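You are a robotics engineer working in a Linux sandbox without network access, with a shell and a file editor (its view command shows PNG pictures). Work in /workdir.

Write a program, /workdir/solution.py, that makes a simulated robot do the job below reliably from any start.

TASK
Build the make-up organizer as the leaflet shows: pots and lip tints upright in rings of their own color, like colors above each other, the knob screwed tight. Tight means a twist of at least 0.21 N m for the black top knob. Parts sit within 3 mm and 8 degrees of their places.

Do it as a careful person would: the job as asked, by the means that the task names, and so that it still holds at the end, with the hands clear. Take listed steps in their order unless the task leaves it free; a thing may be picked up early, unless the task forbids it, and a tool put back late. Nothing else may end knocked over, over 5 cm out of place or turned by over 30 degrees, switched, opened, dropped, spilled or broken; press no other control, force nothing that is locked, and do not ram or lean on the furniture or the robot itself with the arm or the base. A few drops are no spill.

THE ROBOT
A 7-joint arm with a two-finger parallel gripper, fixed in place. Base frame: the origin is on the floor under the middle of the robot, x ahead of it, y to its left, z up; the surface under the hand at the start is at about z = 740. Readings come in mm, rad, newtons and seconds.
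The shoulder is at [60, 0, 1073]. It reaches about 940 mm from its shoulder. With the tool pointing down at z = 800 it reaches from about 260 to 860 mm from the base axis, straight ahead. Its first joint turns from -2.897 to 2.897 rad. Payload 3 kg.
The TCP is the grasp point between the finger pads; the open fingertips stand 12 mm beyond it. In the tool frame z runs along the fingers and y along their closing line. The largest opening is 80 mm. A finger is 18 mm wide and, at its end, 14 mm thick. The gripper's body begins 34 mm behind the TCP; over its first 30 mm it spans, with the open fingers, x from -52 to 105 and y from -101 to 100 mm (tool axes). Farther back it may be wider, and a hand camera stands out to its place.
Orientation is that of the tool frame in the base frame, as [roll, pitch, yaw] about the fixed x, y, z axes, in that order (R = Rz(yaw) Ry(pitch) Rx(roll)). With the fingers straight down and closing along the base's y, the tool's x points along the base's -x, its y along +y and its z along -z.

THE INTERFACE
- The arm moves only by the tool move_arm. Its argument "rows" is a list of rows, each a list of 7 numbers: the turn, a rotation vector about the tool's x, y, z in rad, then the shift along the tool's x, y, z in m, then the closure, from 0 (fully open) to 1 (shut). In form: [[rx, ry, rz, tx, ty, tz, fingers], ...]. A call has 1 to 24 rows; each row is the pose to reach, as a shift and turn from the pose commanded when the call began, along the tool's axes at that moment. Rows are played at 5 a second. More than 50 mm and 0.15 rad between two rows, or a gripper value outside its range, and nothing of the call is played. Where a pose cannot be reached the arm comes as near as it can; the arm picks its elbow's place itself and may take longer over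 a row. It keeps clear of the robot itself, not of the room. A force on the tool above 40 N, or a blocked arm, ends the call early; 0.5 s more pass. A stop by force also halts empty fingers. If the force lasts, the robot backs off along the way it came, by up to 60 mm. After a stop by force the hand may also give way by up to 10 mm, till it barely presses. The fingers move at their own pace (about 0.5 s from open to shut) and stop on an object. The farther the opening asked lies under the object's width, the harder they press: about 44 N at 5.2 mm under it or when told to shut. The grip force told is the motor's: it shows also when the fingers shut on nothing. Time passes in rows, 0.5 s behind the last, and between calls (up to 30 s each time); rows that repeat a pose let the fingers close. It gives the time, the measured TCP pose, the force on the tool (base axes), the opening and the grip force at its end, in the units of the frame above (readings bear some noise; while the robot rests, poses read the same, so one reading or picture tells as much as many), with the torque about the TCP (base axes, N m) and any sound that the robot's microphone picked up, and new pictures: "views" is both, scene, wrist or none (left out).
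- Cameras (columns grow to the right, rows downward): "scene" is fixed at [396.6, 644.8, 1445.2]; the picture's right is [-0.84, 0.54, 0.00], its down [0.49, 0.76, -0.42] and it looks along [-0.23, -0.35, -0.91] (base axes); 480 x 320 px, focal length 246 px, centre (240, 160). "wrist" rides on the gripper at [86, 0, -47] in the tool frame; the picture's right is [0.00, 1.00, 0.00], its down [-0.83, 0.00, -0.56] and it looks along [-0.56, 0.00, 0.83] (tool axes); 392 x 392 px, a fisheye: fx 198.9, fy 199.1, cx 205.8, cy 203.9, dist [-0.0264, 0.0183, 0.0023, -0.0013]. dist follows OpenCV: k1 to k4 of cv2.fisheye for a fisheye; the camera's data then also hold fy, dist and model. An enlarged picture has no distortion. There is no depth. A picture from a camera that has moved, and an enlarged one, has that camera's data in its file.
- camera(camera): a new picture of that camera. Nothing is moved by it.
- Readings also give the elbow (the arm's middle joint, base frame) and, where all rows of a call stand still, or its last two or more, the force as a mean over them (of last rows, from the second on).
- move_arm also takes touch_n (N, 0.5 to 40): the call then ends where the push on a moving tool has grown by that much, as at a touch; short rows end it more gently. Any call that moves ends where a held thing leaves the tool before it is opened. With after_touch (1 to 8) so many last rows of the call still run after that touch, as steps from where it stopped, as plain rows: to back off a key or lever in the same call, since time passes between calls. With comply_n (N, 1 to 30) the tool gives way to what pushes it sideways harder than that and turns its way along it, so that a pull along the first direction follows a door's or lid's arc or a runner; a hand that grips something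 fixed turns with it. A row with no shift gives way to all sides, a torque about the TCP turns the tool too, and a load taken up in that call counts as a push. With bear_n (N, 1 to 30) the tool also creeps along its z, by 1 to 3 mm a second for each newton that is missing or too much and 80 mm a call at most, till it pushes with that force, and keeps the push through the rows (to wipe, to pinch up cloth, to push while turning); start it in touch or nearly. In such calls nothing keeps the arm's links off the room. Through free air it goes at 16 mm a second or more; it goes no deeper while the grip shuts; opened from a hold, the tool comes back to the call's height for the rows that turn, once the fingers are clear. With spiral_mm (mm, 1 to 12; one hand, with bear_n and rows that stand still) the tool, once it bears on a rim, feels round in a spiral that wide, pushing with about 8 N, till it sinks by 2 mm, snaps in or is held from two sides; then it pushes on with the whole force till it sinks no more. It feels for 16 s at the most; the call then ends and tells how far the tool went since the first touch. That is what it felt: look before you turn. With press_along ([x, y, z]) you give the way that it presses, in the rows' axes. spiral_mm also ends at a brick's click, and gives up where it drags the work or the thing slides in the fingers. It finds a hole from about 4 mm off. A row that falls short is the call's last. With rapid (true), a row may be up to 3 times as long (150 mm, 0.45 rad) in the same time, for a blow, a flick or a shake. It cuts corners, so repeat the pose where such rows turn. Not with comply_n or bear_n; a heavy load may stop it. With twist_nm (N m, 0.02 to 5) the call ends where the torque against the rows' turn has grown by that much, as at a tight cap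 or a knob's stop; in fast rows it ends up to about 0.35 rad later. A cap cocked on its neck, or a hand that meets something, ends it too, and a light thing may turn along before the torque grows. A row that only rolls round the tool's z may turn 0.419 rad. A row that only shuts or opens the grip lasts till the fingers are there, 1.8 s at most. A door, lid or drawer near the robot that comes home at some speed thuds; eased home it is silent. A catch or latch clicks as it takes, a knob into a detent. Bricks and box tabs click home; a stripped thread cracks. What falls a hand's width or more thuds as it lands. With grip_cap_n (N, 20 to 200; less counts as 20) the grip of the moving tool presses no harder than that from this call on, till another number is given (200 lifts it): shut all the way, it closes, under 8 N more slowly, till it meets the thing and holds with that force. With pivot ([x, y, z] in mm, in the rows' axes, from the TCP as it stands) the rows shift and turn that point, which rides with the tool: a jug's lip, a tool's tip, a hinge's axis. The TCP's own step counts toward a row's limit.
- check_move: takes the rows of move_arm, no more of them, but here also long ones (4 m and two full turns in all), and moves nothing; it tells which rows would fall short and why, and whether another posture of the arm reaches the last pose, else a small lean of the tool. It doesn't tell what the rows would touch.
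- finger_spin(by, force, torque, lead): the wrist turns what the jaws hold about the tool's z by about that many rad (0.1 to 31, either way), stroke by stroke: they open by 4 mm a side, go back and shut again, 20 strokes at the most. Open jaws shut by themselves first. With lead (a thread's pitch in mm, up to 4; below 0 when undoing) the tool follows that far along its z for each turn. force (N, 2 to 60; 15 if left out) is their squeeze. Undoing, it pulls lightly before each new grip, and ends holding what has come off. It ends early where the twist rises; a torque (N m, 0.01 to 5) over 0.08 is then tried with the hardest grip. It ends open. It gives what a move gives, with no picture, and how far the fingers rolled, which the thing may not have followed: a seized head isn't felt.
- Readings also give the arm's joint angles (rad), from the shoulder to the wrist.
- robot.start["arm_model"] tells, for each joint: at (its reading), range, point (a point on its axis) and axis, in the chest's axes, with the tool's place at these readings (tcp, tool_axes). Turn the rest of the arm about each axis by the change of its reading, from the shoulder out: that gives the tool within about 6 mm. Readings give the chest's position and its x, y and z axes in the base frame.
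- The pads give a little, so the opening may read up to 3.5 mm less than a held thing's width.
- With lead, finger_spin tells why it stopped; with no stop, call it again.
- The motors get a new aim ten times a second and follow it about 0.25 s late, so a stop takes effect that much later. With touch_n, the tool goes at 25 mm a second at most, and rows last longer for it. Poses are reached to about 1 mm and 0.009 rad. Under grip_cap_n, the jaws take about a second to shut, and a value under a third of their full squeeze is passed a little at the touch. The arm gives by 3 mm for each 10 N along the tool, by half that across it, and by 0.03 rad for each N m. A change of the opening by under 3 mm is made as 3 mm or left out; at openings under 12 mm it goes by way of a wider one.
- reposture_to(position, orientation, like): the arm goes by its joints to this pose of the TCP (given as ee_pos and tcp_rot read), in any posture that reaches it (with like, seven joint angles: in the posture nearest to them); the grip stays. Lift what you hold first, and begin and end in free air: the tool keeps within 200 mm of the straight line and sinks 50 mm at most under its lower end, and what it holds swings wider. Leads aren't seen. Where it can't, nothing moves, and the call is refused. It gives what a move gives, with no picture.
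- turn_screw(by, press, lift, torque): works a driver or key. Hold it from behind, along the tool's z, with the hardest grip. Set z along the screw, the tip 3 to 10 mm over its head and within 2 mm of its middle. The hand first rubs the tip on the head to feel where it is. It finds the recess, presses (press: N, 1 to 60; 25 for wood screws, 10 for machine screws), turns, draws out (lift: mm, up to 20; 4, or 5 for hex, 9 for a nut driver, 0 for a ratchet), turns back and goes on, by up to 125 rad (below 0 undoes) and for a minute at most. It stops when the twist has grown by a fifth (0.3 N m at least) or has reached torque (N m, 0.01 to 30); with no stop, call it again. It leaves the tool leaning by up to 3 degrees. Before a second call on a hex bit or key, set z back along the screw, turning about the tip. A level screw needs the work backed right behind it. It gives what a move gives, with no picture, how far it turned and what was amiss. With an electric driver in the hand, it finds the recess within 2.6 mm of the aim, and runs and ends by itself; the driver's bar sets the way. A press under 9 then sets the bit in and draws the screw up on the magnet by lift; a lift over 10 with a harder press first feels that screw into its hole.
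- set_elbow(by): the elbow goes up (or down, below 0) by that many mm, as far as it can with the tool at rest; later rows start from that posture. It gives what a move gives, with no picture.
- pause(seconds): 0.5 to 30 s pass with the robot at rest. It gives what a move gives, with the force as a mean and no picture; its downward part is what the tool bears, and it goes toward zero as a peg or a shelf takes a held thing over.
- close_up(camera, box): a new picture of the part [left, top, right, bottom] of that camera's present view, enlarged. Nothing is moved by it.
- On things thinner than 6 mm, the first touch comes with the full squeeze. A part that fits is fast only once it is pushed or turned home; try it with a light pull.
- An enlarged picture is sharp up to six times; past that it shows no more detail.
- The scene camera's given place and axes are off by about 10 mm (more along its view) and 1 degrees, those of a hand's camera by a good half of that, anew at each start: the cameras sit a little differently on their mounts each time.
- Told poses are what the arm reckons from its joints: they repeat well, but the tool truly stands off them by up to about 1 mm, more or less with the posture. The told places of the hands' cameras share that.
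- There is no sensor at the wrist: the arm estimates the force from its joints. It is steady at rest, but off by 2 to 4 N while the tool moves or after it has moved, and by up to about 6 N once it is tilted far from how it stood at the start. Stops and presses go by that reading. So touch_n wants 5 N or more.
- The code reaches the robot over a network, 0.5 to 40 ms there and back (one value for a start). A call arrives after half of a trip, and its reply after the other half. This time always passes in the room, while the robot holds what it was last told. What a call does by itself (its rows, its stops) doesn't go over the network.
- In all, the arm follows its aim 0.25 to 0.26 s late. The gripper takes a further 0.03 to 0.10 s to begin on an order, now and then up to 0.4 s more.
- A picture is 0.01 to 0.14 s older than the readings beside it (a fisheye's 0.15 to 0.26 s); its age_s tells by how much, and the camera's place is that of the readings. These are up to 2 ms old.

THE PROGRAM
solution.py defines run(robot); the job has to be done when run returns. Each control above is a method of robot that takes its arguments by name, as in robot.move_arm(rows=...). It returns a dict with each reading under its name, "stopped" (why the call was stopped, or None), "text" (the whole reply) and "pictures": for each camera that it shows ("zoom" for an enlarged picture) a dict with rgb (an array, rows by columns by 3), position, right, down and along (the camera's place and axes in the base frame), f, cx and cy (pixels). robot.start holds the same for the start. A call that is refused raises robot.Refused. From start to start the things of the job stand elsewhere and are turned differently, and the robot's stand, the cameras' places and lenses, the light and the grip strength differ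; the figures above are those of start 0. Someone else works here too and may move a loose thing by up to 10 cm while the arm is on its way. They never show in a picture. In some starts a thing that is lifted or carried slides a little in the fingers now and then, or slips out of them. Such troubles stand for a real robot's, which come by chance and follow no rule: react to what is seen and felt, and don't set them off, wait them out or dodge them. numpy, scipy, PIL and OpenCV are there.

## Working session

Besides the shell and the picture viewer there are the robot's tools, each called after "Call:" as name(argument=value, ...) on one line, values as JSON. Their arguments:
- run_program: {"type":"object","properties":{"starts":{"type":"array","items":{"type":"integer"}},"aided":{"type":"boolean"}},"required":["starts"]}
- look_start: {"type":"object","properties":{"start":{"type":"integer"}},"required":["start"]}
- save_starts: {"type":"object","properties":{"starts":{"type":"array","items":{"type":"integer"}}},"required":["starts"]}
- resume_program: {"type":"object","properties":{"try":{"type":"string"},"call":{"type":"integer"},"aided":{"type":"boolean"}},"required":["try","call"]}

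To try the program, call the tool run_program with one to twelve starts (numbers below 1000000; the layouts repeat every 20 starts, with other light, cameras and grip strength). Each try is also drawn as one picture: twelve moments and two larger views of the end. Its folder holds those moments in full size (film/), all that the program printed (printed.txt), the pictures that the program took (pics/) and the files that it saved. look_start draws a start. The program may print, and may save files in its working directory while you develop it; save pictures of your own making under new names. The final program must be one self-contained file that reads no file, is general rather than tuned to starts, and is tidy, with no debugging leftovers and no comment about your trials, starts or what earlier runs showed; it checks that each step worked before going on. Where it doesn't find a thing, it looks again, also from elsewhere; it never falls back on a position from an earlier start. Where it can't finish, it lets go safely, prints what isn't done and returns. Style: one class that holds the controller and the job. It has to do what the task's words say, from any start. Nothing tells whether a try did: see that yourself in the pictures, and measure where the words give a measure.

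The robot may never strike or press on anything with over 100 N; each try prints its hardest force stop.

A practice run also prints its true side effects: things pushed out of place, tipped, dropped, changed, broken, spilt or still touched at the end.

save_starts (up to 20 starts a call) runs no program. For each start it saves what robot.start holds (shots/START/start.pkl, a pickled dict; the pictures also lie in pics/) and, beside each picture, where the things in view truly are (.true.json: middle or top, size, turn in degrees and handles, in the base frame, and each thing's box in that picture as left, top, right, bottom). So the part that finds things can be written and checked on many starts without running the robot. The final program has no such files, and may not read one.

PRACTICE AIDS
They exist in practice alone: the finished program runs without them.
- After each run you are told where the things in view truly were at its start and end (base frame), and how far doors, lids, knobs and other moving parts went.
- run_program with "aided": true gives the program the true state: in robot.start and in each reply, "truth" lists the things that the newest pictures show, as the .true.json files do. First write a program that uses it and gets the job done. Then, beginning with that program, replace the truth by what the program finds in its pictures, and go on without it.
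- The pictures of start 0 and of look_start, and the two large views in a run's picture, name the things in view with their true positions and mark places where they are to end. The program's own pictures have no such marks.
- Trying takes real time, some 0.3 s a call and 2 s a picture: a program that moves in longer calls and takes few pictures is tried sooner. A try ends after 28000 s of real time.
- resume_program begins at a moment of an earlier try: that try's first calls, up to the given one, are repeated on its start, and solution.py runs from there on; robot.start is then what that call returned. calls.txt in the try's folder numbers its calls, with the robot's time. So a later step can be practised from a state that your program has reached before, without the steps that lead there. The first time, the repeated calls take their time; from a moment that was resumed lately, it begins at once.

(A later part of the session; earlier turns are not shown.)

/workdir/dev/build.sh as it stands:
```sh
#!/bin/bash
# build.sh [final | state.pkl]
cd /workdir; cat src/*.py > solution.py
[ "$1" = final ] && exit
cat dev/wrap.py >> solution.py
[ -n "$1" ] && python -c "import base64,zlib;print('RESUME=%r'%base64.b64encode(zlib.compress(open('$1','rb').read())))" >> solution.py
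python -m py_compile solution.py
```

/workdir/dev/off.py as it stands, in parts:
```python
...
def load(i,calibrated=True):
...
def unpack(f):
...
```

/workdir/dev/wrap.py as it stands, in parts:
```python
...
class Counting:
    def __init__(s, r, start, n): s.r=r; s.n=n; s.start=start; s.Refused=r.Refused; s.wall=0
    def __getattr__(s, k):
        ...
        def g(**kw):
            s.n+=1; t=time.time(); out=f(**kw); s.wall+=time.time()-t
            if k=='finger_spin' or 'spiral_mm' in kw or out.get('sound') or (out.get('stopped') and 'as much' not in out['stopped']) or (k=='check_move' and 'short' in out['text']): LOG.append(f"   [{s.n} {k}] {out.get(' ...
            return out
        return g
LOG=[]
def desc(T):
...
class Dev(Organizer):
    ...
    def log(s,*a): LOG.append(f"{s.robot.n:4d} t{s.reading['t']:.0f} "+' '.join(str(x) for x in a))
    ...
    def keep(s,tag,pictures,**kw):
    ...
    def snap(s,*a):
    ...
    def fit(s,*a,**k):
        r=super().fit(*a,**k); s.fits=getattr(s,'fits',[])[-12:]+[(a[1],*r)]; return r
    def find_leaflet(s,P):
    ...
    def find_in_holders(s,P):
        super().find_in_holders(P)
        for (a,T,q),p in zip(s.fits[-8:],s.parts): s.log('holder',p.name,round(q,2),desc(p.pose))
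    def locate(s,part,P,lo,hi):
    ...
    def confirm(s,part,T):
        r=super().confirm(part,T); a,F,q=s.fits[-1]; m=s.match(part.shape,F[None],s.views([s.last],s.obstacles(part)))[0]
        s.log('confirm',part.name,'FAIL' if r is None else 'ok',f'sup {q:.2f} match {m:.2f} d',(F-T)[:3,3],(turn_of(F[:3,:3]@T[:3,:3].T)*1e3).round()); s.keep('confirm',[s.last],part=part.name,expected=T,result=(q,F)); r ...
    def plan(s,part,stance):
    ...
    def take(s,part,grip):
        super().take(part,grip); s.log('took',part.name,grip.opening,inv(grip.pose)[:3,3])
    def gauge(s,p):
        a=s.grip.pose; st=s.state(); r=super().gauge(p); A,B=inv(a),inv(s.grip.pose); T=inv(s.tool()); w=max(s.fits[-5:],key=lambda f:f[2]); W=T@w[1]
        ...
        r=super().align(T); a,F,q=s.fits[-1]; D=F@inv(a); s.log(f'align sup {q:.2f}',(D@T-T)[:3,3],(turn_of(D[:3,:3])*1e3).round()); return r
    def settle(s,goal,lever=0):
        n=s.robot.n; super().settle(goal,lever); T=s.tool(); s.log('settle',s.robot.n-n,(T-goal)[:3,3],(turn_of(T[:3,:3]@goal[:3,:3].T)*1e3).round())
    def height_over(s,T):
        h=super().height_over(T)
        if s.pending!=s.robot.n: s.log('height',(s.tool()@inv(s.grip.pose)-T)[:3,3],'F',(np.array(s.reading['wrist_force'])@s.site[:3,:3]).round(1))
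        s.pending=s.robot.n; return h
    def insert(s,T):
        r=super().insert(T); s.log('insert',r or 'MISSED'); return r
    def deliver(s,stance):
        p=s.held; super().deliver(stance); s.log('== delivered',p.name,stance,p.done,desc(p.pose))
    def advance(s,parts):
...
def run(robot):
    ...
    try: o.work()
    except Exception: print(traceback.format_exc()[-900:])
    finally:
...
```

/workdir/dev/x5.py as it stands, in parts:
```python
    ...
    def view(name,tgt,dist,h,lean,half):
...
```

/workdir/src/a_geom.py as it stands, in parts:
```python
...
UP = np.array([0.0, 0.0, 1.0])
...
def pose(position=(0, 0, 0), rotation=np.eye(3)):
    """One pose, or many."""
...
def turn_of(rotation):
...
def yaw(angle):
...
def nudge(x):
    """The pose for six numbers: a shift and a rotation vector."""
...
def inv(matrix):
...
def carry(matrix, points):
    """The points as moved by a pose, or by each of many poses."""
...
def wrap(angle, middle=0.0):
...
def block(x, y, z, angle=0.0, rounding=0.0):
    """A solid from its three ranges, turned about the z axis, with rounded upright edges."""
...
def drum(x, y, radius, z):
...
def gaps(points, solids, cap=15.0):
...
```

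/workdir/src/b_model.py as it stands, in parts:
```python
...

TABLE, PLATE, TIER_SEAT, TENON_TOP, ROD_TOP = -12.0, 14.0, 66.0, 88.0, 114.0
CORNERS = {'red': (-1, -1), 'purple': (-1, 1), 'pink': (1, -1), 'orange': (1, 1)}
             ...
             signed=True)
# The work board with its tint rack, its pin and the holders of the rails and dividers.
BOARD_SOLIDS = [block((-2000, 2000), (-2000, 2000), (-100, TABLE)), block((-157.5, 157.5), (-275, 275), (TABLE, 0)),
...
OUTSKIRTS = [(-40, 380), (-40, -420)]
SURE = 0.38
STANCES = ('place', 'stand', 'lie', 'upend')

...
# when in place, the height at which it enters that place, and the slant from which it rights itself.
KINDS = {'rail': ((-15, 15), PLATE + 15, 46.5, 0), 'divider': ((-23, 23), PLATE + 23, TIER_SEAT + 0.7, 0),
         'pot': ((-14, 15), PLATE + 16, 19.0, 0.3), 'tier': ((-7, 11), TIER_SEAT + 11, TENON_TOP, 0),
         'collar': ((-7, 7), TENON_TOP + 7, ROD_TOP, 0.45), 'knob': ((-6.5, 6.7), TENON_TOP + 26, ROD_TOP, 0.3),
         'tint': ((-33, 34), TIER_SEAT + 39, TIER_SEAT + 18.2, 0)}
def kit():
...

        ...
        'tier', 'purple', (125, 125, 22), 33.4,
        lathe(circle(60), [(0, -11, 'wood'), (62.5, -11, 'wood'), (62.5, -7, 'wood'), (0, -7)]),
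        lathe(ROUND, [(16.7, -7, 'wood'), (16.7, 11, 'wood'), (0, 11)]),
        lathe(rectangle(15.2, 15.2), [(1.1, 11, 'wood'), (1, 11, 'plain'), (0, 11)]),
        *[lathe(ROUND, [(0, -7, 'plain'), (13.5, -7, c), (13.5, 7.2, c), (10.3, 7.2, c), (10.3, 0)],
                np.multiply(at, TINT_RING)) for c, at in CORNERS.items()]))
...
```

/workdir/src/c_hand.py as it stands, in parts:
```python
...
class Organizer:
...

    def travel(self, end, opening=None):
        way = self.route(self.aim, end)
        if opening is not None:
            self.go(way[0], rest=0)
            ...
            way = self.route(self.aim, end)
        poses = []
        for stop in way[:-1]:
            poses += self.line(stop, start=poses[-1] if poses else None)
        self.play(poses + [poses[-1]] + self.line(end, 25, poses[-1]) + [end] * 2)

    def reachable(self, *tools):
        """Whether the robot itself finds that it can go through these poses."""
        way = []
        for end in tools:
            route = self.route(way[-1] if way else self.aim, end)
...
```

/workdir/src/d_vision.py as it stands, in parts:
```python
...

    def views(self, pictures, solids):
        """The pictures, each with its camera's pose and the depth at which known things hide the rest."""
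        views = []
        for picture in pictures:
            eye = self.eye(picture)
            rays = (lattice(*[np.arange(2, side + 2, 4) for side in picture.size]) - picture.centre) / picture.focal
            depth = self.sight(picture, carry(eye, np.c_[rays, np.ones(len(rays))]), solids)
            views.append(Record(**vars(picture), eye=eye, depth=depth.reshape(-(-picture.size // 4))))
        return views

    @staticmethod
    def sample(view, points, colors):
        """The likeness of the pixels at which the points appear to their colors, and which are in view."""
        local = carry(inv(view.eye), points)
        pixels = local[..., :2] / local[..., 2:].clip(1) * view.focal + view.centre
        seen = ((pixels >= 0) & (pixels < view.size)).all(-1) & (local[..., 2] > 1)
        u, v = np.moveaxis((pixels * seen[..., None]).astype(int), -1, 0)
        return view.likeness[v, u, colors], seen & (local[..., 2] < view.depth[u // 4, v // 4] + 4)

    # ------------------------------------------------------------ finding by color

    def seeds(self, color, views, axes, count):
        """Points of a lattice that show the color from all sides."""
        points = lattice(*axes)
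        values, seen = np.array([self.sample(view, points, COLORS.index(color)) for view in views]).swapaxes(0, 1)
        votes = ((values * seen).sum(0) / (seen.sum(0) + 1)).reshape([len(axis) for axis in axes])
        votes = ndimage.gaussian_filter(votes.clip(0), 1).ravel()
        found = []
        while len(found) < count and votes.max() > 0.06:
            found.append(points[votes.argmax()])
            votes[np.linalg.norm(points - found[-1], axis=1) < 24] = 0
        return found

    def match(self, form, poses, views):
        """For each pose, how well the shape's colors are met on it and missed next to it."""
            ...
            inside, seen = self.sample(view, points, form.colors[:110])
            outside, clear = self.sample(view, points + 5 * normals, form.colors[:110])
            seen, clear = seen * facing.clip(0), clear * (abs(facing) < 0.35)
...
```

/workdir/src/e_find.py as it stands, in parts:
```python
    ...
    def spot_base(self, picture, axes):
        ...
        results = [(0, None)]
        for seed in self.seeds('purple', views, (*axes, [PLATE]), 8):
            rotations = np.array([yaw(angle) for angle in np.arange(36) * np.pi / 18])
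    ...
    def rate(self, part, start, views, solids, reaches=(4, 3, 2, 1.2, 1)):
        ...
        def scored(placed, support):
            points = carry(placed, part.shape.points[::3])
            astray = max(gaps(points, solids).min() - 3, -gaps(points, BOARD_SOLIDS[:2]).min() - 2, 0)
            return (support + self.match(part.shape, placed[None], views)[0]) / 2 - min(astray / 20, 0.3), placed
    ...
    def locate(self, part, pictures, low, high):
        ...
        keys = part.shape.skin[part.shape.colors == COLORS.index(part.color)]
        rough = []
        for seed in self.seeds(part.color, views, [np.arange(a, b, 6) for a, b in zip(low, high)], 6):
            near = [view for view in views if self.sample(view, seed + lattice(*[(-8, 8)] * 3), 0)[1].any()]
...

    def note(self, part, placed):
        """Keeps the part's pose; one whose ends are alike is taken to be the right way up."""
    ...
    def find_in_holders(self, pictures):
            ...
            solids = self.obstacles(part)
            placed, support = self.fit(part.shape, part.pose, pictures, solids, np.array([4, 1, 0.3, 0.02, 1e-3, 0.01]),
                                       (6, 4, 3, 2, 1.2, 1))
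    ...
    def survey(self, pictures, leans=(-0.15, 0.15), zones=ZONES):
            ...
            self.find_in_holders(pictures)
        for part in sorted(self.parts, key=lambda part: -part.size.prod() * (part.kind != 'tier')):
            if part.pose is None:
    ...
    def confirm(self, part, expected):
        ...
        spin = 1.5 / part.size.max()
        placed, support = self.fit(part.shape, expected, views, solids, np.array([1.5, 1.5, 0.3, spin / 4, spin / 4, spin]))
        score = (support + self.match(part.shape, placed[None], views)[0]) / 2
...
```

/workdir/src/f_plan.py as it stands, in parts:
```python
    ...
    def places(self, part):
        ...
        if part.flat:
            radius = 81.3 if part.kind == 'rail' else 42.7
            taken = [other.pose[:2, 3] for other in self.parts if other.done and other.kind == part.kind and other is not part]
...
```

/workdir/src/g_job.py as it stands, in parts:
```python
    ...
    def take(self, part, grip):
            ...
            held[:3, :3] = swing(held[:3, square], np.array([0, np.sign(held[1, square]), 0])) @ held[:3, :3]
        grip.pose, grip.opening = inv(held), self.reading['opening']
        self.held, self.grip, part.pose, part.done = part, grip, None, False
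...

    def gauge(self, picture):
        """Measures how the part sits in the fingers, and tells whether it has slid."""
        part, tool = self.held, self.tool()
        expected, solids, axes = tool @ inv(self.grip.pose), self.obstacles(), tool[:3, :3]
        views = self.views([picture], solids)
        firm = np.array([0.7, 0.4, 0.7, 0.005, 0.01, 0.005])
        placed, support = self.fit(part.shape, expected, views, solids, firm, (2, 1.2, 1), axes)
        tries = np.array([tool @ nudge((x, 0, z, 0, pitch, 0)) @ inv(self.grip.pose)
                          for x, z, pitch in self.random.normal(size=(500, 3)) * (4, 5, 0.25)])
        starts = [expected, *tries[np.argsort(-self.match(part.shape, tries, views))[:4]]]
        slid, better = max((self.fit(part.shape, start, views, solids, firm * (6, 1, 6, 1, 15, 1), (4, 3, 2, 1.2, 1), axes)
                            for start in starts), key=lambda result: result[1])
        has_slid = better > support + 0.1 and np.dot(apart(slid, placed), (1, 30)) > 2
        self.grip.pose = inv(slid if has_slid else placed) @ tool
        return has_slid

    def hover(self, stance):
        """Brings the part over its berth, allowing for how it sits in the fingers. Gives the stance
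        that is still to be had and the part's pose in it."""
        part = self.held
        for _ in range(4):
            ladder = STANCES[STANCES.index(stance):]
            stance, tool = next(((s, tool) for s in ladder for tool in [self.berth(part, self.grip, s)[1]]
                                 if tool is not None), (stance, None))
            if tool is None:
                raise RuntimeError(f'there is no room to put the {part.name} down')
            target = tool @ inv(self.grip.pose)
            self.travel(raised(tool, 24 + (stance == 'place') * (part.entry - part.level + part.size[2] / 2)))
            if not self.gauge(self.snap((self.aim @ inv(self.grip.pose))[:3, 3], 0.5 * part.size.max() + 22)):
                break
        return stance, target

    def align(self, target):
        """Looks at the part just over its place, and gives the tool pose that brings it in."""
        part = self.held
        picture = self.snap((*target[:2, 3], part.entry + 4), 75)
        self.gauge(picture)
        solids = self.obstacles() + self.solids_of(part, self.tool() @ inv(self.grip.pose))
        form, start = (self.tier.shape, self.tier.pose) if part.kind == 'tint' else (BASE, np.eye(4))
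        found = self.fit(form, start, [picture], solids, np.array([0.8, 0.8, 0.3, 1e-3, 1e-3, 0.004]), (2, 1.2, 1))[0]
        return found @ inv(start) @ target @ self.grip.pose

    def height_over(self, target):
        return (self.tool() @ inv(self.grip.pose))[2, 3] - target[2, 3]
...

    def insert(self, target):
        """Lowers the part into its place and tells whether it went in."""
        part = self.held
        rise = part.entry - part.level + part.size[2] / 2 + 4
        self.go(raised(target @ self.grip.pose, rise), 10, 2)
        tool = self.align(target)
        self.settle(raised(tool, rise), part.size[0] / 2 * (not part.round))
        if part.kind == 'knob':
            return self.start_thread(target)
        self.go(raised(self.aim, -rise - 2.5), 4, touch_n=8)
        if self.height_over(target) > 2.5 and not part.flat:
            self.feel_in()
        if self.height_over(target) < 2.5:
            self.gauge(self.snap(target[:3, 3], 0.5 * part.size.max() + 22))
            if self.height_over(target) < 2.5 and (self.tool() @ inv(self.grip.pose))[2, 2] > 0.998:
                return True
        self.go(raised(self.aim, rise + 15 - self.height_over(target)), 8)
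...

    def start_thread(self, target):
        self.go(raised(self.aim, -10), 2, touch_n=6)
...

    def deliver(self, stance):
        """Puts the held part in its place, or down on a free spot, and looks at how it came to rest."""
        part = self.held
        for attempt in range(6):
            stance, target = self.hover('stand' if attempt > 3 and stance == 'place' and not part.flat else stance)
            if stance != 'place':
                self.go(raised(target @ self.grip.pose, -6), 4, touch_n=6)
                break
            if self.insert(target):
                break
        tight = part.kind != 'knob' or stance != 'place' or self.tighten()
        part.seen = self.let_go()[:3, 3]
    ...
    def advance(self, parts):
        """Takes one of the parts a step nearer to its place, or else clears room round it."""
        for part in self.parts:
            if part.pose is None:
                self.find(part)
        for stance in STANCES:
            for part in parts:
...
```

```bash
cd /workdir && python - <<'E'
p='src/b_model.py'; s=open(p).read()
a=s.index("TABLE, PLATE, TIER_SEAT"); b=s.index("# The work board with")
s=s[:a]+'''TABLE, PLATE, POST_TOP, TIER_SEAT, TENON_TOP, HUB_TOP, ROD_TOP = -12.0, 14.0, 46.0, 66.2, 87.0, 88.0, 113.0
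CORNERS = {'red': (-1, -1), 'purple': (-1, 1), 'pink': (1, -1), 'orange': (1, 1)}
QUARTERS = np.arange(4) * np.pi / 2
POT_RING, TINT_RING = 42.0, 32.0
ROUND = circle(40)

BASE_BLOCKS = [block((-89.7, 89.7), (-89.7, 89.7), (0, PLATE)), block((-6.6, 6.6), (-6.6, 6.6), (0, TENON_TOP))] + [
    block(x, y, (0, top), angle) for angle in QUARTERS for x, y, top in (
        ((77, 89.4), (77, 89.4), POST_TOP), ((3.1, 13.3), (3.1, 13.3), TIER_SEAT),
        ((60.4, 71.6), (3.1, 7.7), 26), ((60.4, 71.6), (-7.7, -3.1), 26))]
BASE_SOLIDS = BASE_BLOCKS + [drum(0, 0, 3, (0, ROD_TOP))] + [
    block(x, (70.8 * side, 77 * side), (0, POST_TOP), angle)
    for angle in QUARTERS for side in (1, -1) for x in ((72.9, 78), (84.2, 89.4))]
BASE = shape(*[slab(*(abs(yaw(b[2])[:2, :2]) @ b[3:5] * 2), b[6:], 'wood', b[:2]) for b in BASE_BLOCKS],
             *[lathe(ROUND, [(0, PLATE, 'plain'), (24.8, PLATE, c), (24.8, 18.7, c), (21.2, 18.7, c),
                             (21.2, 14.5, c), (0, 14.5)], np.multiply(at, POT_RING)) for c, at in CORNERS.items()],
             signed=True)
'''+s[b:]
s=s.replace("PLATE + 15, 46.5, 0)","PLATE + 15, POST_TOP, 0)").replace("TIER_SEAT + 0.7, 0)","TIER_SEAT, 0)").replace("TENON_TOP + 7, ROD_TOP","HUB_TOP + 7, ROD_TOP").replace("TENON_TOP + 26","HUB_TOP + 26")
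open(p,'w').write(s)
p='src/f_plan.py'; s=open(p).read()
s=s.replace("radius = 81.3","radius = 81.15"); open(p,'w').write(s)
E
cat > tmp/v9.py <<'E'
exec(open('/workdir/dev/off.py').read())
from scipy.spatial import cKDTree
M=dict(r=62.5,dz=-7,hr=16.7,hz=11,sq=7.6,rc=32,ro=13.5,ri=10.3,rz=7.2)
def mk(m):
    m=Record(**m)
    return shape(lathe(circle(60),[(0,-11,'wood'),(m.r,-11,'wood'),(m.r,m.dz,'wood'),(0,m.dz)]),lathe(ROUND,[(m.hr,m.dz,'wood'),(m.hr,m.hz,'wood'),(0,m.hz)]),
        lathe(rectangle(2*m.sq,2*m.sq),[(1.1,m.hz,'wood'),(1,m.hz,'plain'),(0,m.hz)]),*[lathe(ROUND,[(0,m.dz,'plain'),(m.ro,m.dz,c),(m.ro,m.rz,c),(m.ri,m.rz,c),(m.ri,0)],np.multiply(at,m.rc)) for c,at in CORNERS.items()],signed=True)
D=[]
for i in range(20):
    o,P,st,B=load(i,False); P=list(P.values()); q=o.calibrate(P)
    t=[t for t in st['truth'] if 'tier' in t['name']]
    if not t: continue
    c=carry(inv(o.site),t[0]['centre']); c[2]=11+round((c[2]-12)/12)*12
    V=o.views(P,o.fixtures); Ts=pose(c,np.array([yaw(a) for a in np.arange(72)*np.pi/36])); T=Ts[o.match(o.tier.shape,Ts,V).argmax()]
    T,s=o.fit(o.tier.shape,T,P,o.fixtures,np.array([3,3,.1,1e-4,1e-4,.1]),(4,3,2,1.2))
    print(i,round(q,2),round(o.site[2,3],1),T[:3,3].round(0),round(s,2),end=' | ')
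    for p in P: del p.rgb; p.likeness=None
    if s>.3: D.append(Record(o=o,P=P,T=T))
names=list(M)
for it,reach in enumerate((2,1.5,1.2,1.2,1.0)):
    F=mk(M); tree=cKDTree(F.points); dP=np.array([(mk({**M,k:M[k]+1e-3}).points-F.points)/1e-3 for k in names])
    H=np.eye(len(M))/4; g=np.zeros(len(M)); sub=[]; sups=[]
    for d in D:
        o=d.o; freedom=np.r_[9,9,.3,.002,.002,.05,[.4,.4,.4,1e-3,1e-3,1e-3]*len(d.P)]
        E=[o.measure(p,F,d.T,reach,o.fixtures) for p in d.P]
        A=np.vstack([np.c_[o.leverage(e,d.T),np.kron(np.eye(len(d.P))[k],-o.leverage(e,o.eye(p)))] for k,(e,p) in enumerate(zip(E,d.P))])*freedom
        J=np.vstack([(dP[:,tree.query(carry(inv(d.T),e.points))[1]]*(e.across@d.T[:3,:3])).sum(2).T for e in E if len(e.points)])
        miss,slack=[np.concatenate([getattr(e,n) for e in E]) for n in('miss','slack')]
        w=1/(1+(miss/slack/max(1,reach/1.2))**2)/slack**2; sups.append(np.exp(-(miss/slack)**2).sum()/sum(e.count for e in E))
        Haa=(A.T*w)@A+np.eye(len(freedom)); Hab=(A.T*w)@J; ga=(A.T*w)@miss
        S=np.linalg.solve(Haa,np.c_[Hab,ga]); H+=(J.T*w)@J-Hab.T@S[:,:-1]; g+=(J.T*w)@miss-Hab.T@S[:,-1]; sub.append((S,freedom))
    x=np.linalg.solve(H,g)
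    for k,v in zip(names,x): M[k]+=v
    for d,(S,freedom) in zip(D,sub): d.T=d.T@nudge(((S[:,-1]-S[:,:-1]@x)*freedom)[:6]*[1,1,0,0,0,1])
    print('\n',round(np.mean(sups),3),{k:round(float(v),2) for k,v in M.items()},flush=True)
E
python tmp/v9.py; python tmp/v5.py | sed -n '1p;3p;9p;11p'
```

```text
0 0.78 752.6 [  82. -190.   12.] 0.72 | 1 0.78 751.0 [  89. -209.   11.] 0.71 | 2 0.82 750.2 [ 100. -194.   11.] 0.8 | 3 0.71 750.9 [  88. -217.   11.] 0.56 | 4 0.77 751.4 [  82. -190.   11.] 0.72 | 5 0.69 751.4 [  95. -211.   11.] 0.54 | 6 0.73 750.6 [  82. -190.   11.] 0.64 | 7 0.75 750.9 [  82. -190.   11.] 0.68 | 8 0.77 751.5 [  82. -190.   12.] 0.72 | 9 0.78 750.3 [  82. -190.   11.] 0.72 | 10 0.75 750.8 [  82. -190.   11.] 0.64 | 11 0.78 751.3 [  82. -211.   12.] 0.76 | 12 0.74 750.9 [  82. -190.   11.] 0.64 | 13 0.78 751.3 [  82. -190.   12.] 0.73 | 14 0.81 749.9 [  82. -190.   11.] 0.8 | 15 0.79 749.6 [ 108. -208.   11.] 0.78 | 16 0.77 750.2 [  82. -190.   11.] 0.72 | 17 0.76 751.0 [  82. -190.   11.] 0.72 | 18 0.78 750.5 [  82. -190.   11.] 0.75 | 19 0.8 751.0 [  82. -190.   12.] 0.79 | 
 0.694 {'r': 62.49, 'dz': -6.72, 'hr': 16.79, 'hz': 10.88, 'sq': 7.28, 'rc': 31.82, 'ro': 13.39, 'ri': 9.82, 'rz': 7.19}

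 0.739 {'r': 62.49, 'dz': -6.68, 'hr': 16.81, 'hz': 10.88, 'sq': 7.26, 'rc': 31.79, 'ro': 13.39, 'ri': 9.81, 'rz': 7.18}

 0.739 {'r': 62.49, 'dz': -6.69, 'hr': 16.82, 'hz': 10.88, 'sq': 7.26, 'rc': 31.79, 'ro': 13.39, 'ri': 9.82, 'rz': 7.18}

 0.739 {'r': 62.49, 'dz': -6.69, 'hr': 16.82, 'hz': 10.88, 'sq': 7.26, 'rc': 31.79, 'ro': 13.39, 'ri': 9.82, 'rz': 7.18}

 0.739 {'r': 62.49, 'dz': -6.69, 'hr': 16.82, 'hz': 10.89, 'sq': 7.26, 'rc': 31.79, 'ro': 13.39, 'ri': 9.82, 'rz': 7.18}
7 0 0 site [427.74 426.65 751.55] [ -4.3  -0.1 786.7] mount [ 5.27 -0.72  2.31] [ 2.4 -1.6 -2.9] scale% [0. 0.] bias px 0.0
7 0.02 0 site [427.73 426.65 751.5 ] [ -4.4  -0.1 786.7] mount [ 5.26 -0.75  3.04] [ 2.5 -1.6 -2.9] scale% [-0.23 -0.25] bias px 0.0
14 0 0 site [427.74 426.83 751.89] [ -4.    0.5 784.4] mount [ 5.54 -0.59  2.49] [ 3.3 -2.7 -1. ] scale% [0. 0.] bias px 0.0
14 0.02 0 site [427.46 426.88 751.35] [ -4.3   0.7 784.3] mount [ 5.72 -0.68  4.7 ] [ 3.3 -2.5 -0.8] scale% [-0.66 -0.67] bias px 0.0
```

```bash
cd /workdir && python - <<'E'
p='src/b_model.py'; s=open(p).read()
s=s.replace("POT_RING, TINT_RING = 42.0, 32.0","POT_RING, TINT_RING = 42.0, 31.8")
s=s.replace("(62.5, -7, 'wood'), (0, -7)]","(62.5, -6.7, 'wood'), (0, -6.7)]").replace("[(16.7, -7, 'wood'), (16.7, 11, 'wood'), (0, 11)]","[(16.8, -6.7, 'wood'), (16.8, 10.9, 'wood'), (0, 10.9)]")
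s=s.replace("lathe(rectangle(15.2, 15.2), [(1.1, 11, 'wood'), (1, 11, 'plain'), (0, 11)])","lathe(rectangle(14.5, 14.5), [(1.1, 10.9, 'wood'), (1, 10.9, 'plain'), (0, 10.9)])")
s=s.replace("[(0, -7, 'plain'), (13.5, -7, c), (13.5, 7.2, c), (10.3, 7.2, c), (10.3, 0)]","[(0, -6.7, 'plain'), (13.4, -6.7, c), (13.4, 7.2, c), (9.8, 7.2, c), (9.8, 0)]")
open(p,'w').write(s)
E
cat > tmp/v10.py <<'E'
exec(open('/workdir/dev/off.py').read())
for f in sorted(glob.glob('/workdir/runs/016_start0/*.pkl'))[::3]:
    d=pickle.load(open(f,'rb')); st=d.get('state',d); o=Organizer(Record(start=st['start'])); o.site=st['site']; o.reading=st['reading']
    a,m=o.postures([o.tool()]); print(f[-16:],np.array(o.reading['joint angles']),a[0],m,o.tool()[:3,3].round())
print(np.array(st['start']['arm_model']['range']).T)
E
python tmp/v10.py; sed -n 76,104p runs/016_start0/calls.txt | cut -c1-150
```

```text
/0079_survey.pkl [ 0.57  0.72  0.42  1.29 -0.4   1.08 -2.48] [ 0.87  0.68 -0.01  1.3  -0.08  1.04 -2.63] [0.8] [198.   6. 249.]
0/0101_state.pkl [ 0.69  0.69  0.09  1.38  0.03  1.31 -2.78] [ 0.75  0.69  0.01  1.38  0.08  1.31 -2.81] [0.84] [116. -48. 181.]
/0392_locate.pkl [ 0.5   0.91 -0.2   1.02  0.33  1.42 -2.47] [ 0.37  0.9   0.02  1.03  0.15  1.4  -2.4 ] [0.53] [ 128. -302.  180.]
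0/0406_state.pkl [ 1.31  0.53 -0.06  1.85 -0.15  0.66 -2.55] [ 1.27  0.53 -0.03  1.85 -0.18  0.66 -2.53] [0.97] [ 38. 244. 136.]
0431_confirm.pkl [ 1.43  0.84 -0.4   1.53  0.38  0.85 -3.02] [ 1.11  0.79 -0.    1.55 -0.01  0.81 -2.81] [0.84] [106. 180.  73.]
0/0444_gauge.pkl [ 1.43  0.56 -0.45  1.96  0.36  0.68 -3.17] [ 0.99  0.51 -0.    1.97 -0.02  0.64 -2.92] [0.72] [42. 81. 98.]
0/0453_gauge.pkl [ 1.41  0.6  -0.42  1.97  0.36  0.62 -3.17] [ 1.    0.55 -0.01  1.98 -0.04  0.59 -2.9 ] [0.74] [43. 80. 78.]
0/0469_gauge.pkl [ 1.42  0.56 -0.44  1.97  0.33  0.66 -3.15] [ 1.    0.51 -0.01  1.98 -0.04  0.63 -2.91] [0.74] [44. 81. 98.]
0/0481_gauge.pkl [ 1.39  0.59 -0.4   1.97  0.34  0.61 -3.15] [ 1.    0.55 -0.01  1.98 -0.04  0.58 -2.9 ] [0.75] [44. 80. 78.]
0/0502_state.pkl [ 1.52 -0.17 -0.59  2.67 -0.11  0.38 -0.16] [ 0.95 -0.15  0.01  2.67  0.13  0.38 -0.33] [0.46] [-111.   36.  199.]
/0518_locate.pkl [ 1.36  0.72 -0.38  1.1   0.23  1.32 -2.91] [ 1.13  0.69 -0.    1.1  -0.02  1.31 -2.8 ] [0.6] [150. 207. 308.]
0/1031_gauge.pkl [ 2.08 -1.23 -1.95  1.96 -1.38  1.1  -2.09] [ 0.03  0.58 -0.    2.07 -0.01  0.49 -2.84] [0.81] [-136. -443.   32.]
1380_confirm.pkl [ 2.85 -0.92 -1.79  2.43 -1.09  0.98  1.36] [1.14 0.18 0.02 2.52 0.13 0.55 0.52] [0.62] [-151.  125.   93.]
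[[-2.86 -1.73 -2.86  0.1  -2.86 -0.58 -3.65]
 [ 2.86  1.73  2.86  3.04  2.86  3.12  2.08]]
76 114.3 s check_move
77 118.9 s move_arm
78 120.2 s move_arm
79 120.2 s close_up
80 133.6 s check_move
81 138.2 s move_arm
82 139.9 s move_arm
83 139.9 s close_up
84 139.9 s check_move
85 144.5 s move_arm
86 145.6 s move_arm
87 145.6 s close_up
88 145.6 s check_move
89 148.6 s move_arm
90 148.6 s close_up
91 178.6 s check_move
92 183.1 s move_arm
93 185.6 s move_arm
94 185.7 s close_up
95 185.7 s check_move
96 190.2 s move_arm
97 190.9 s move_arm
98 190.9 s close_up
99 191.0 s check_move
100 195.6 s move_arm
101 195.6 s close_up
102 196.3 s check_move
103 200.3 s move_arm
104 200.3 s close_up
```

```bash
cd /workdir && python - <<'E'
def sub(p,a,b,n=1):
    s=open(p).read(); assert s.count(a)>=1,(p,a); open(p,'w').write(s.replace(a,b) if n==0 else s.replace(a,b,n))
def span(p,a,b,new):
    s=open(p).read(); i=s.index(a); j=s.index(b,i); open(p,'w').write(s[:i]+new+s[j:])
# ---- posture
sub('src/c_hand.py','''    def travel(self, end, opening=None):
        way = self.route(self.aim, end)
''','''    def straighten(self):
        """Brings the elbow back up, high over the table, if it has swung aside."""
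        if abs(self.postures([self.tool()])[0][0] - self.reading['joint angles']).max() < 0.65:
            return
        spot = self.aim[:3, 3]
        high = self.route(self.aim, pose((min(spot[0], 100), spot[1], max(spot[2], 260)), self.aim[:3, :3]))
        self.follow(high)
        goal = self.site @ self.aim
        self.reading = self.robot.reposture_to(position=goal[:3, 3].tolist(), like=self.postures([self.aim])[0][0].tolist(),
                                               orientation=Rotation.from_matrix(goal[:3, :3]).as_euler('xyz').tolist())

    def follow(self, way):
        poses = []
        for stop in way[:-1]:
            poses += self.line(stop, start=poses[-1] if poses else None)
        self.play(poses + [poses[-1]] + self.line(way[-1], 25, poses[-1]) + [way[-1]] * 2)

    def travel(self, end, opening=None):
        self.straighten()
        way = self.route(self.aim, end)
''')
span('src/c_hand.py','''        poses = []
        for stop in way[:-1]:
            poses += self.line(stop, start=poses[-1] if poses else None)
        self.play(poses + [poses[-1]] + self.line(end, 25''','    def reachable','''        self.follow(way)

''')
sub('src/c_hand.py','''        way = []
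        for end in tools:''','''        self.straighten()
        way = []
        for end in tools:''')
# ---- views / seeds / match
span('src/d_vision.py','    def views(self','    def match(self','''    def views(self, pictures, solids):
        """The pictures, each with its camera's pose and the depth at which known things hide the rest."""
        views = []
        for picture in pictures:
            eye = self.eye(picture)
            rays = (lattice(*[np.arange(2, side + 2, 4) for side in picture.size]) - picture.centre) / picture.focal
            depth, bare = [self.sight(picture, carry(eye, np.c_[rays, np.ones(len(rays))]), some).reshape(-(-picture.size // 4))
                           for some in (solids, solids[:len(self.fixtures)])]
            views.append(Record(**vars(picture), eye=eye, depth=depth, vacant=depth >= bare))
        return views

    @staticmethod
    def sample(view, points, colors, vacant=False):
        """The likeness of the pixels at which the points appear to their colors, and which are in view
        (if so asked, with no known part behind them)."""
        local = carry(inv(view.eye), points)
        pixels = local[..., :2] / local[..., 2:].clip(1) * view.focal + view.centre
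        seen = ((pixels >= 0) & (pixels < view.size)).all(-1) & (local[..., 2] > 1)
        u, v = np.moveaxis((pixels * seen[..., None]).astype(int), -1, 0)
        seen &= local[..., 2] < view.depth[u // 4, v // 4] + 4
        return view.likeness[v, u, colors], seen & view.vacant[u // 4, v // 4] if vacant else seen

    # ------------------------------------------------------------ finding by color

    def seeds(self, color, views, axes):
        """Points of a lattice that show the color from all sides, the clearest first."""
        points = lattice(*axes)
        values, seen = np.array([self.sample(view, points, COLORS.index(color)) for view in views]).swapaxes(0, 1)
        votes = ((values * seen).sum(0) / (seen.sum(0) + 1.5)).reshape([len(axis) for axis in axes]).clip(0)
        votes = ndimage.gaussian_filter(votes, 0.9) - ndimage.gaussian_filter(votes, (7, 7, 0))
        peaks = np.flatnonzero((votes == ndimage.maximum_filter(votes, 5)) & (votes > 0.04))
        return points[peaks[np.argsort(-votes.ravel()[peaks])]]

''')
sub('src/d_vision.py',"self.sample(view, points + 5 * normals, form.colors[:110])","self.sample(view, points + 5 * normals, form.colors[:110], True)")
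sub('src/e_find.py',"self.seeds('purple', views, (*axes, [PLATE]), 8):","self.seeds('purple', views, (*axes, [PLATE]))[:8]:")
sub('src/e_find.py',"-gaps(points, BOARD_SOLIDS[:2]).min() - 2, 0)","-gaps(points, BOARD_SOLIDS[:2]).min() - 2, EDGE - placed[0, 3], 0)")
sub('src/b_model.py',"SURE = 0.38","EDGE = -230.0\nSURE = 0.38")
span('src/e_find.py','''        rough = []
        for seed in''','    def note(','''        seeds = self.seeds(part.color, views, [np.arange(a, b, 6) for a, b in zip(low, high)])
        in_ring = (np.linalg.norm(abs(seeds[:, :2]) - POT_RING, axis=1) < 27) & (seeds[:, 2] < PLATE + 14)
        best = 0, None
        for seed in seeds[np.argsort(in_ring, kind='stable')][:12]:
            near = [view for view in views if self.sample(view, seed + lattice(*[(-8, 8)] * 3), 0)[1].any()]
            for rotations in stances:
                rotations = rotations[np.arange(128) % len(rotations)]
                shares = self.random.random((128, 1))
                anchors = self.random.choice(keys, 128) * shares + keys.mean(0) * (1 - shares)
                poses = pose(seed - (rotations @ anchors[..., None])[..., 0], rotations)
                poses = poses[np.argsort(-self.match(part.shape, poses, near))[:7]]
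                score, placed = self.search(part.shape, poses, near, 3, np.array([0.3, 0.3, 1]) * min(0.25, 8 / part.size.max()))
                if score > max(0.1, best[0] - 0.35):
                    best = max(best, self.rate(part, placed, near, solids), key=lambda result: result[0])
            if best[0] > SURE + 0.25:
                break
        return best

''')
sub('src/e_find.py',"np.array([4, 1, 0.3, 0.02, 1e-3, 0.01])","np.array([4, 1, 0.02, 1e-3, 1e-4, 0.01])")
sub('src/e_find.py',"key=lambda part: -part.size.prod() * (part.kind != 'tier')):","key=lambda part: -part.size.prod() * (1 - part.flat)):")
sub('src/e_find.py',"np.array([1.5, 1.5, 0.3, spin / 4, spin / 4, spin])","np.array([1.5, 1.5, 0.05, spin / 30, spin / 30, spin])")
E
cat > tmp/v11.py <<'E'
exec(open('/workdir/dev/off.py').read())
o,P,d=unpack('/workdir/runs/016_start0/0079_survey.pkl'); o.fixtures=BOARD_SOLIDS+BASE_SOLIDS+o.leaflet(175,0); o.calibrate(P[:7])
o.find_leaflet(P); o.find_in_holders(P)
for p in o.parts[:8]: print(p.pose[:3,3], round(o.match(p.shape,p.pose[None],o.views(P,o.obstacles(p)))[0],2),end=' ')
for part in sorted(o.parts[8:],key=lambda p:-p.size.prod()):
    t=time.time(); s,T=o.locate(part,P,(-260,-520,-6),(230,480,130)); print('\n',part.name,round(s,2),None if T is None else (T[:3,3],T[:3,2]),round(time.time()-t,1),end='')
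    if s>.4: o.note(part,T)
E
python tmp/v11.py
```

```text
[ 65.06 145.02  15.03] 0.43 [ 65.03 180.03  15.02] 0.54 [ 64.92 215.22  15.02] 0.6 [ 64.93 250.32  15.  ] 0.62 [-90.24 145.15  23.04] 0.63 [-90.25 179.98  23.03] 0.59 [-90.22 215.02  23.02] 0.54 [-90.25 250.01  23.03] 0.81 
 tier 0.42 (array([  81.27, -189.75,   10.82]), array([0., 0., 1.])) 3.9
 red pot 0.59 (array([-137.63, -319.23,    3.84]), array([-0., -0.,  1.])) 4.6
 purple pot 0.76 (array([ -30.69, -181.64,   16.05]), array([-0., -0.,  1.])) 2.3
 pink pot 0.84 (array([-118.65, -144.69,   16.16]), array([ 0., -0.,  1.])) 3.0
 orange pot 0.49 (array([  -0.92, -308.52,    3.88]), array([0., 0., 1.])) 10.4
 red tint 0.75 (array([-179.54, -144.56,   23.24]), array([0., 0., 1.])) 2.7
 purple tint 0.83 (array([-174.51,  -44.96,   23.35]), array([-0., -0.,  1.])) 2.6
 pink tint 0.7 (array([-214.9 ,  -97.83,   -2.29]), array([-1.  , -0.01, -0.  ])) 2.6
 orange tint 0.74 (array([-152.24,  124.99,   35.49]), array([0., 0., 1.])) 3.2
 black knob 0.52 (array([151.52, 101.66,  11.58]), array([-0.,  0.,  1.])) 8.0
 brass collar 0.72 (array([128.09,  -0.09,   7.37]), array([ 0., -0.,  1.])) 3.0
```

```bash
cd /workdir && python - <<'E'
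def sub(p,a,b,n=1):
    s=open(p).read(); assert s.count(a)>=1,(p,a); open(p,'w').write(s.replace(a,b) if n==0 else s.replace(a,b,n))
def span(p,a,b,new):
    s=open(p).read(); i=s.index(a); j=s.index(b,i); open(p,'w').write(s[:i]+new+s[j:])
g='src/g_job.py'
sub(g,"grip.pose, grip.opening = inv(held), self.reading['opening']","grip.pose, grip.settled, grip.opening = inv(held), inv(held), self.reading['opening']")
span(g,'    def gauge(','    def height_over','''    def gauge(self, picture):
        """Measures how the part sits in the fingers, and tells whether it has slid."""
        part, tool = self.held, self.tool()
        held, solids = inv(self.grip.settled), self.obstacles()
        views = self.views([picture], solids)

        def fitted(start, freedom, reaches):
            placed, support = self.fit(part.shape, start, views, solids, np.array(freedom), reaches, tool[:3, :3])
            return support + self.match(part.shape, placed[None], views)[0] / 3, placed

        score, placed = fitted(tool @ held, (0.4, 0.4, 0.4, 0.005, 0.004, 0.005), (1.5, 1.2, 1))
        slides = self.random.normal(size=(900, 3)) * (4, 5, 0.1)
        slides[600:, 2] = np.linspace(-1.3, 1.3, 300)
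        tries = tool @ np.array([nudge((x, 0, z, 0, pitch, 0)) for x, z, pitch in slides]) @ held
        starts = [raised(tool @ held, -drop) for drop in (0, 4, 8, 12)]
        starts += list(tries[np.argsort(-self.match(part.shape, tries, views))[:6 if score > 0.7 else 30]])
        better, slid = max((fitted(start, (3, 0.4, 4, 0.005, 0.08, 0.005), (4, 3, 2, 1.2, 1)) for start in starts),
                           key=lambda result: result[0])
        has_slid = better > score + 0.07 and np.dot(apart(slid, placed), (1, 30)) > 1.8
        self.grip.pose = inv(slid if has_slid else placed) @ tool
        if has_slid:
            self.grip.settled = self.grip.pose
        return has_slid

    def hover(self, stance):
        """Brings the part over its berth, allowing for how it sits in the fingers. Gives the stance
        that is still to be had, the part's pose in it, and a picture of both."""
        part = self.held
        for _ in range(4):
            ladder = STANCES[STANCES.index(stance):]
            stance, tool = next(((s, tool) for s in ladder for tool in [self.berth(part, self.grip, s)[1]]
                                 if tool is not None), (stance, None))
            if tool is None:
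                raise RuntimeError(f'there is no room to put the {part.name} down')
            target = tool @ inv(self.grip.pose)
            self.travel(raised(tool, 16 + (stance == 'place') * (part.entry - part.level + part.size[2] / 2)))
            picture = self.snap((self.aim @ inv(self.grip.pose))[:3, 3] - 12 * UP, 0.3 * part.size.max() + 42)
            if not self.gauge(picture):
                break
        return stance, target, picture

    def align(self, target, picture):
        """The target as the picture shows it, which is free of the arm's own errors."""
        part = self.held
        solids = self.obstacles() + self.solids_of(part, self.tool() @ inv(self.grip.pose))
        form, start = (self.tier.shape, self.tier.pose) if part.kind == 'tint' else (BASE, np.eye(4))
        found = self.fit(form, start, [picture], solids, np.array([0.8, 0.8, 0.3, 1e-3, 1e-3, 0.004]), (2, 1.2, 1))[0]
        return pose((found @ inv(start) @ target)[:3, 3], found[:3, :3] @ start[:3, :3].T @ target[:3, :3])

''')
span(g,'    def insert(','    def start_thread','''    def insert(self, target):
        """Lowers the part into its place and tells whether it went in."""
        part = self.held
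        rise = part.entry - part.level + part.size[2] / 2 + 3
        self.settle(raised(target @ self.grip.pose, rise), part.size[0] / 2 * (not part.round))
        if part.kind == 'knob':
            return self.start_thread(target)
        self.go(raised(self.aim, -rise - 2.5), 4, touch_n=8)
        if self.height_over(target) > 2.5 and not part.flat:
            self.feel_in()
        if self.height_over(target) < 2.5:
            return True
        self.go(raised(self.aim, rise + 13 - self.height_over(target)), 8)
        return False

''')
span(g,'    def deliver(','        tight = part.kind','''    def deliver(self, stance):
        """Puts the held part in its place, or down on a free spot, and looks at how it came to rest."""
        part = self.held
        for shift in (*SHIFTS[:None if part.flat else 4], None):
            stance, target, picture = self.hover(stance if shift or stance != 'place' else 'stand')
            if stance != 'place':
                self.go(raised(target @ self.grip.pose, -6), 4, touch_n=6)
                break
            if self.insert(self.align(target, picture) @ pose((*shift, 0))):
                break
''')
sub('src/b_model.py',"STANCES = (","# Where a part is aimed, along and across it, at each new try to put it in.\nSHIFTS = [(0, 0), (0, 0), (1.2, 0), (-1.2, 0), (0, 0.8), (0, -0.8), (2.4, 0.4), (-2.4, -0.4)]\nSTANCES = (")
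sub(g,'''        for part in self.parts:
            if part.pose is None:
                self.find(part)
        for stance in STANCES:''','''        for part in self.parts:
            if part.pose is None and (part.seen is not None or any(part is other for other in parts)):
                self.find(part)
        for stance in STANCES:''')
w='dev/wrap.py'
sub(w,"            s.n+=1; t=time.time();","            if s.n>LIMIT or time.time()-s.t0>WALL: raise KeyboardInterrupt\n            s.n+=1; t=time.time();")
sub(w,"s.wall=0","s.wall=0; s.t0=time.time(); s.truth=[]")
sub(w,"            return out","            if out.get('truth'): s.truth=out['truth']\n            if k=='reposture_to': LOG.append(f\"   [{s.n} reposture] {out['joint angles']}\")\n            return out")
sub(w,"LOG=[]","LOG=[]; LIMIT=1100; WALL=1300")
sub(w,"except Exception: print(","except KeyboardInterrupt: print('ABORTED')\n    except Exception: print(")
span(w,"    def gauge(s,p):","    def settle(","""    def tru(s,T):
        if not s.robot.truth: return ''
        e,t=min(((carry(inv(s.site),t['centre'])-T[:3,3],t) for t in s.robot.truth),key=lambda x:np.linalg.norm(x[0]))
        return f" TRUE{(e@s.tool()[:3,:3]).round(1)} tilt {t['tilt']}/{np.degrees(np.arccos(T[2,2].clip(-1,1))):.0f}" if np.linalg.norm(e)<60 else ''
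    def gauge(s,p):
        a=s.grip.settled; s.keep('gauge',[p],part=s.held.name,before=a,expected=s.tool()@inv(a),result=(0,None)); s.fits=[]; r=super().gauge(p); A,B=inv(a),inv(s.grip.pose); T=inv(s.tool()); w=max(s.fits[1:],key=lambda f:f[2]); W=T@w[1]
        s.log('gauge','SLID' if r else '',f'sup {s.fits[0][2]:.2f} d',(B-A)[:3,3].round(1),(turn_of(B[:3,:3]@A[:3,:3].T)*1e3).round(),f'wide {w[2]:.2f}',(W-A)[:3,3].round(1),(turn_of(W[:3,:3]@A[:3,:3].T)*1e3).round(),s.tru(s.tool()@B))
        f=f'{s.robot.n:04d}_gauge.pkl'; d=pickle.load(open(f,'rb')); d['result']=(0,s.tool()@B); pickle.dump(d,open(f,'wb')); return r
    def hover(s,stance):
        r=super().hover(stance); T=s.aim; s.log('hover',r[0],r[1][:3,3].round(),f'lean {np.arcsin(T[2,0]):.2f} head {np.degrees(np.arctan2(-T[0,1],T[1,1])):.0f}'); return r
    def align(s,T,p):
        r=super().align(T,p); a,F,q=s.fits[-1]; s.log(f'align sup {q:.2f}',(r-T)[:3,3].round(1),(turn_of(r[:3,:3]@T[:3,:3].T)*1e3).round()); return r
""")
sub(w,"getattr(s,'fits',[])[-12:]","getattr(s,'fits',[])[-50:]")
sub(w,"(T-goal)[:3,3],(turn","(T-goal)[:3,3].round(1),(turn")
sub(w,"s.grip.pose)-T)[:3,3],'F',(np.array(s.reading['wrist_force'])@s.site[:3,:3]).round(1))","s.grip.pose)-T)[:3,3].round(1),'F',(np.array(s.reading['wrist_force'])@s.aim[:3,:3].T@s.aim[:3,:3]@s.site[:3,:3]).round(1),'M',(np.array(s.reading['torque'])@s.site[:3,:3]).round(2))")
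sub(w,"r=super().insert(T); s.log('insert',r or 'MISSED'); return r","r=super().insert(T)\n        if not r: s.log('insert MISSED')\n        return r")
sub(w,"super().take(part,grip); s.log('took',part.name,grip.opening,inv(grip.pose)[:3,3])","super().take(part,grip)")
sub(w,"(F-T)[:3,3],(turn_of(F[:3,:3]@T[:3,:3].T)*1e3).round())","(F-T)[:3,3].round(1),round(turn_of(F[:3,:3]@T[:3,:3].T)[2]*1e3))")
sub(w,"s.log('== delivered',p.name,stance,p.done,desc(p.pose))","s.log('== delivered',p.name,stance,p.done,'' if p.done else desc(p.pose))")
sub(w,"        for (a,T,q),p in zip(s.fits[-8:],s.parts): s.log('holder',p.name,round(q,2),desc(p.pose))","        s.log('holders',[(round(float(q),2),p.pose is not None and round(float(p.pose[0,3]),1)) for (a,T,q),p in zip(s.fits[-8:],s.parts)])")
sub(w,"out['text'][:420] if","out['text'][:260 if k!='check_move' else 120] if")
E
sed -i 's/LIMIT=1100; WALL=1300/LIMIT=600; WALL=1200/' dev/wrap.py; dev/build.sh
```

```text
(no output)
```

Call:
run_program(starts=[1], aided=true)

```text
start 1: the program ran to its end; ended at 1027 s after 601 calls; force stops 0; side effects: none; picture: runs/019_start1/film.png
truly, at the start (base frame, mm): long side rail middle [226.0, 651.0, 767.0], turned 45.0 degrees; white divider middle [117.0, 541.0, 775.0], turned 45.0 degrees; long side rail middle [251.0, 626.0, 767.0], turned 45.0 degrees; white divider middle [141.0, 516.0, 775.0], turned 45.0 degrees; long side rail middle [276.0, 601.0, 767.0], turned 45.0 degrees; white divider middle [166.0, 491.0, 775.0], turned 45.0 degrees; long side rail middle [300.0, 576.0, 767.0], turned 45.0 degrees; white divider middle [191.0, 467.0, 775.0], turned 45.0 degrees; red blush pot middle [534.0, 178.0, 756.0], turned -71.0 degrees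; pink blush pot middle [226.0, 311.0, 756.0], turned 39.0 degrees; orange blush pot middle [429.0, 161.0, 768.0], turned -171.0 degrees; purple blush pot middle [431.0, 297.0, 768.0], turned -45.0 degrees; round upper tier middle [568.0, 343.0, 763.0], turned -75.0 degrees; brass collar middle [440.0, 560.0, 759.0], turned -24.0 degrees; red lip tint middle [95.0, 431.0, 775.0], turned -59.0 degrees; pink lip tint middle [314.0, 219.0, 775.0], turned 105.0 degrees
truly, at the end (base frame, mm): long side rail middle [299.0, 485.0, 781.0], turned 45.0 degrees; white divider middle [117.0, 541.0, 775.0], turned 45.0 degrees; long side rail middle [251.0, 626.0, 767.0], turned 45.0 degrees; white divider middle [141.0, 516.0, 775.0], turned 45.0 degrees; long side rail middle [276.0, 601.0, 767.0], turned 45.0 degrees; white divider middle [166.0, 491.0, 775.0], turned 45.0 degrees; long side rail middle [300.0, 576.0, 767.0], turned 45.0 degrees; white divider middle [191.0, 467.0, 775.0], turned 45.0 degrees; red blush pot middle [534.0, 178.0, 756.0], turned -71.0 degrees; pink blush pot middle [226.0, 311.0, 756.0], turned 39.0 degrees; purple blush pot middle [431.0, 297.0, 768.0], turned -45.0 degrees; round upper tier middle [568.0, 343.0, 763.0], turned -75.0 degrees; brass collar middle [100.0, 748.0, 747.0], turned -23.0 degrees; red lip tint middle [95.0, 431.0, 775.0], turned -59.0 degrees; orange lip tint middle [168.0, 357.0, 775.0], turned -90.0 degrees; purple lip tint middle [-22.0, 624.0, 775.0], turned -119.0 degrees
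Trying again: the walnut rail is not where it was.
Trying again: the walnut rail is not where it was.
ABORTED
calls 601 sim 1027s wall 1148s in calls 1000s; missed 0 slid 0 fail 2
```

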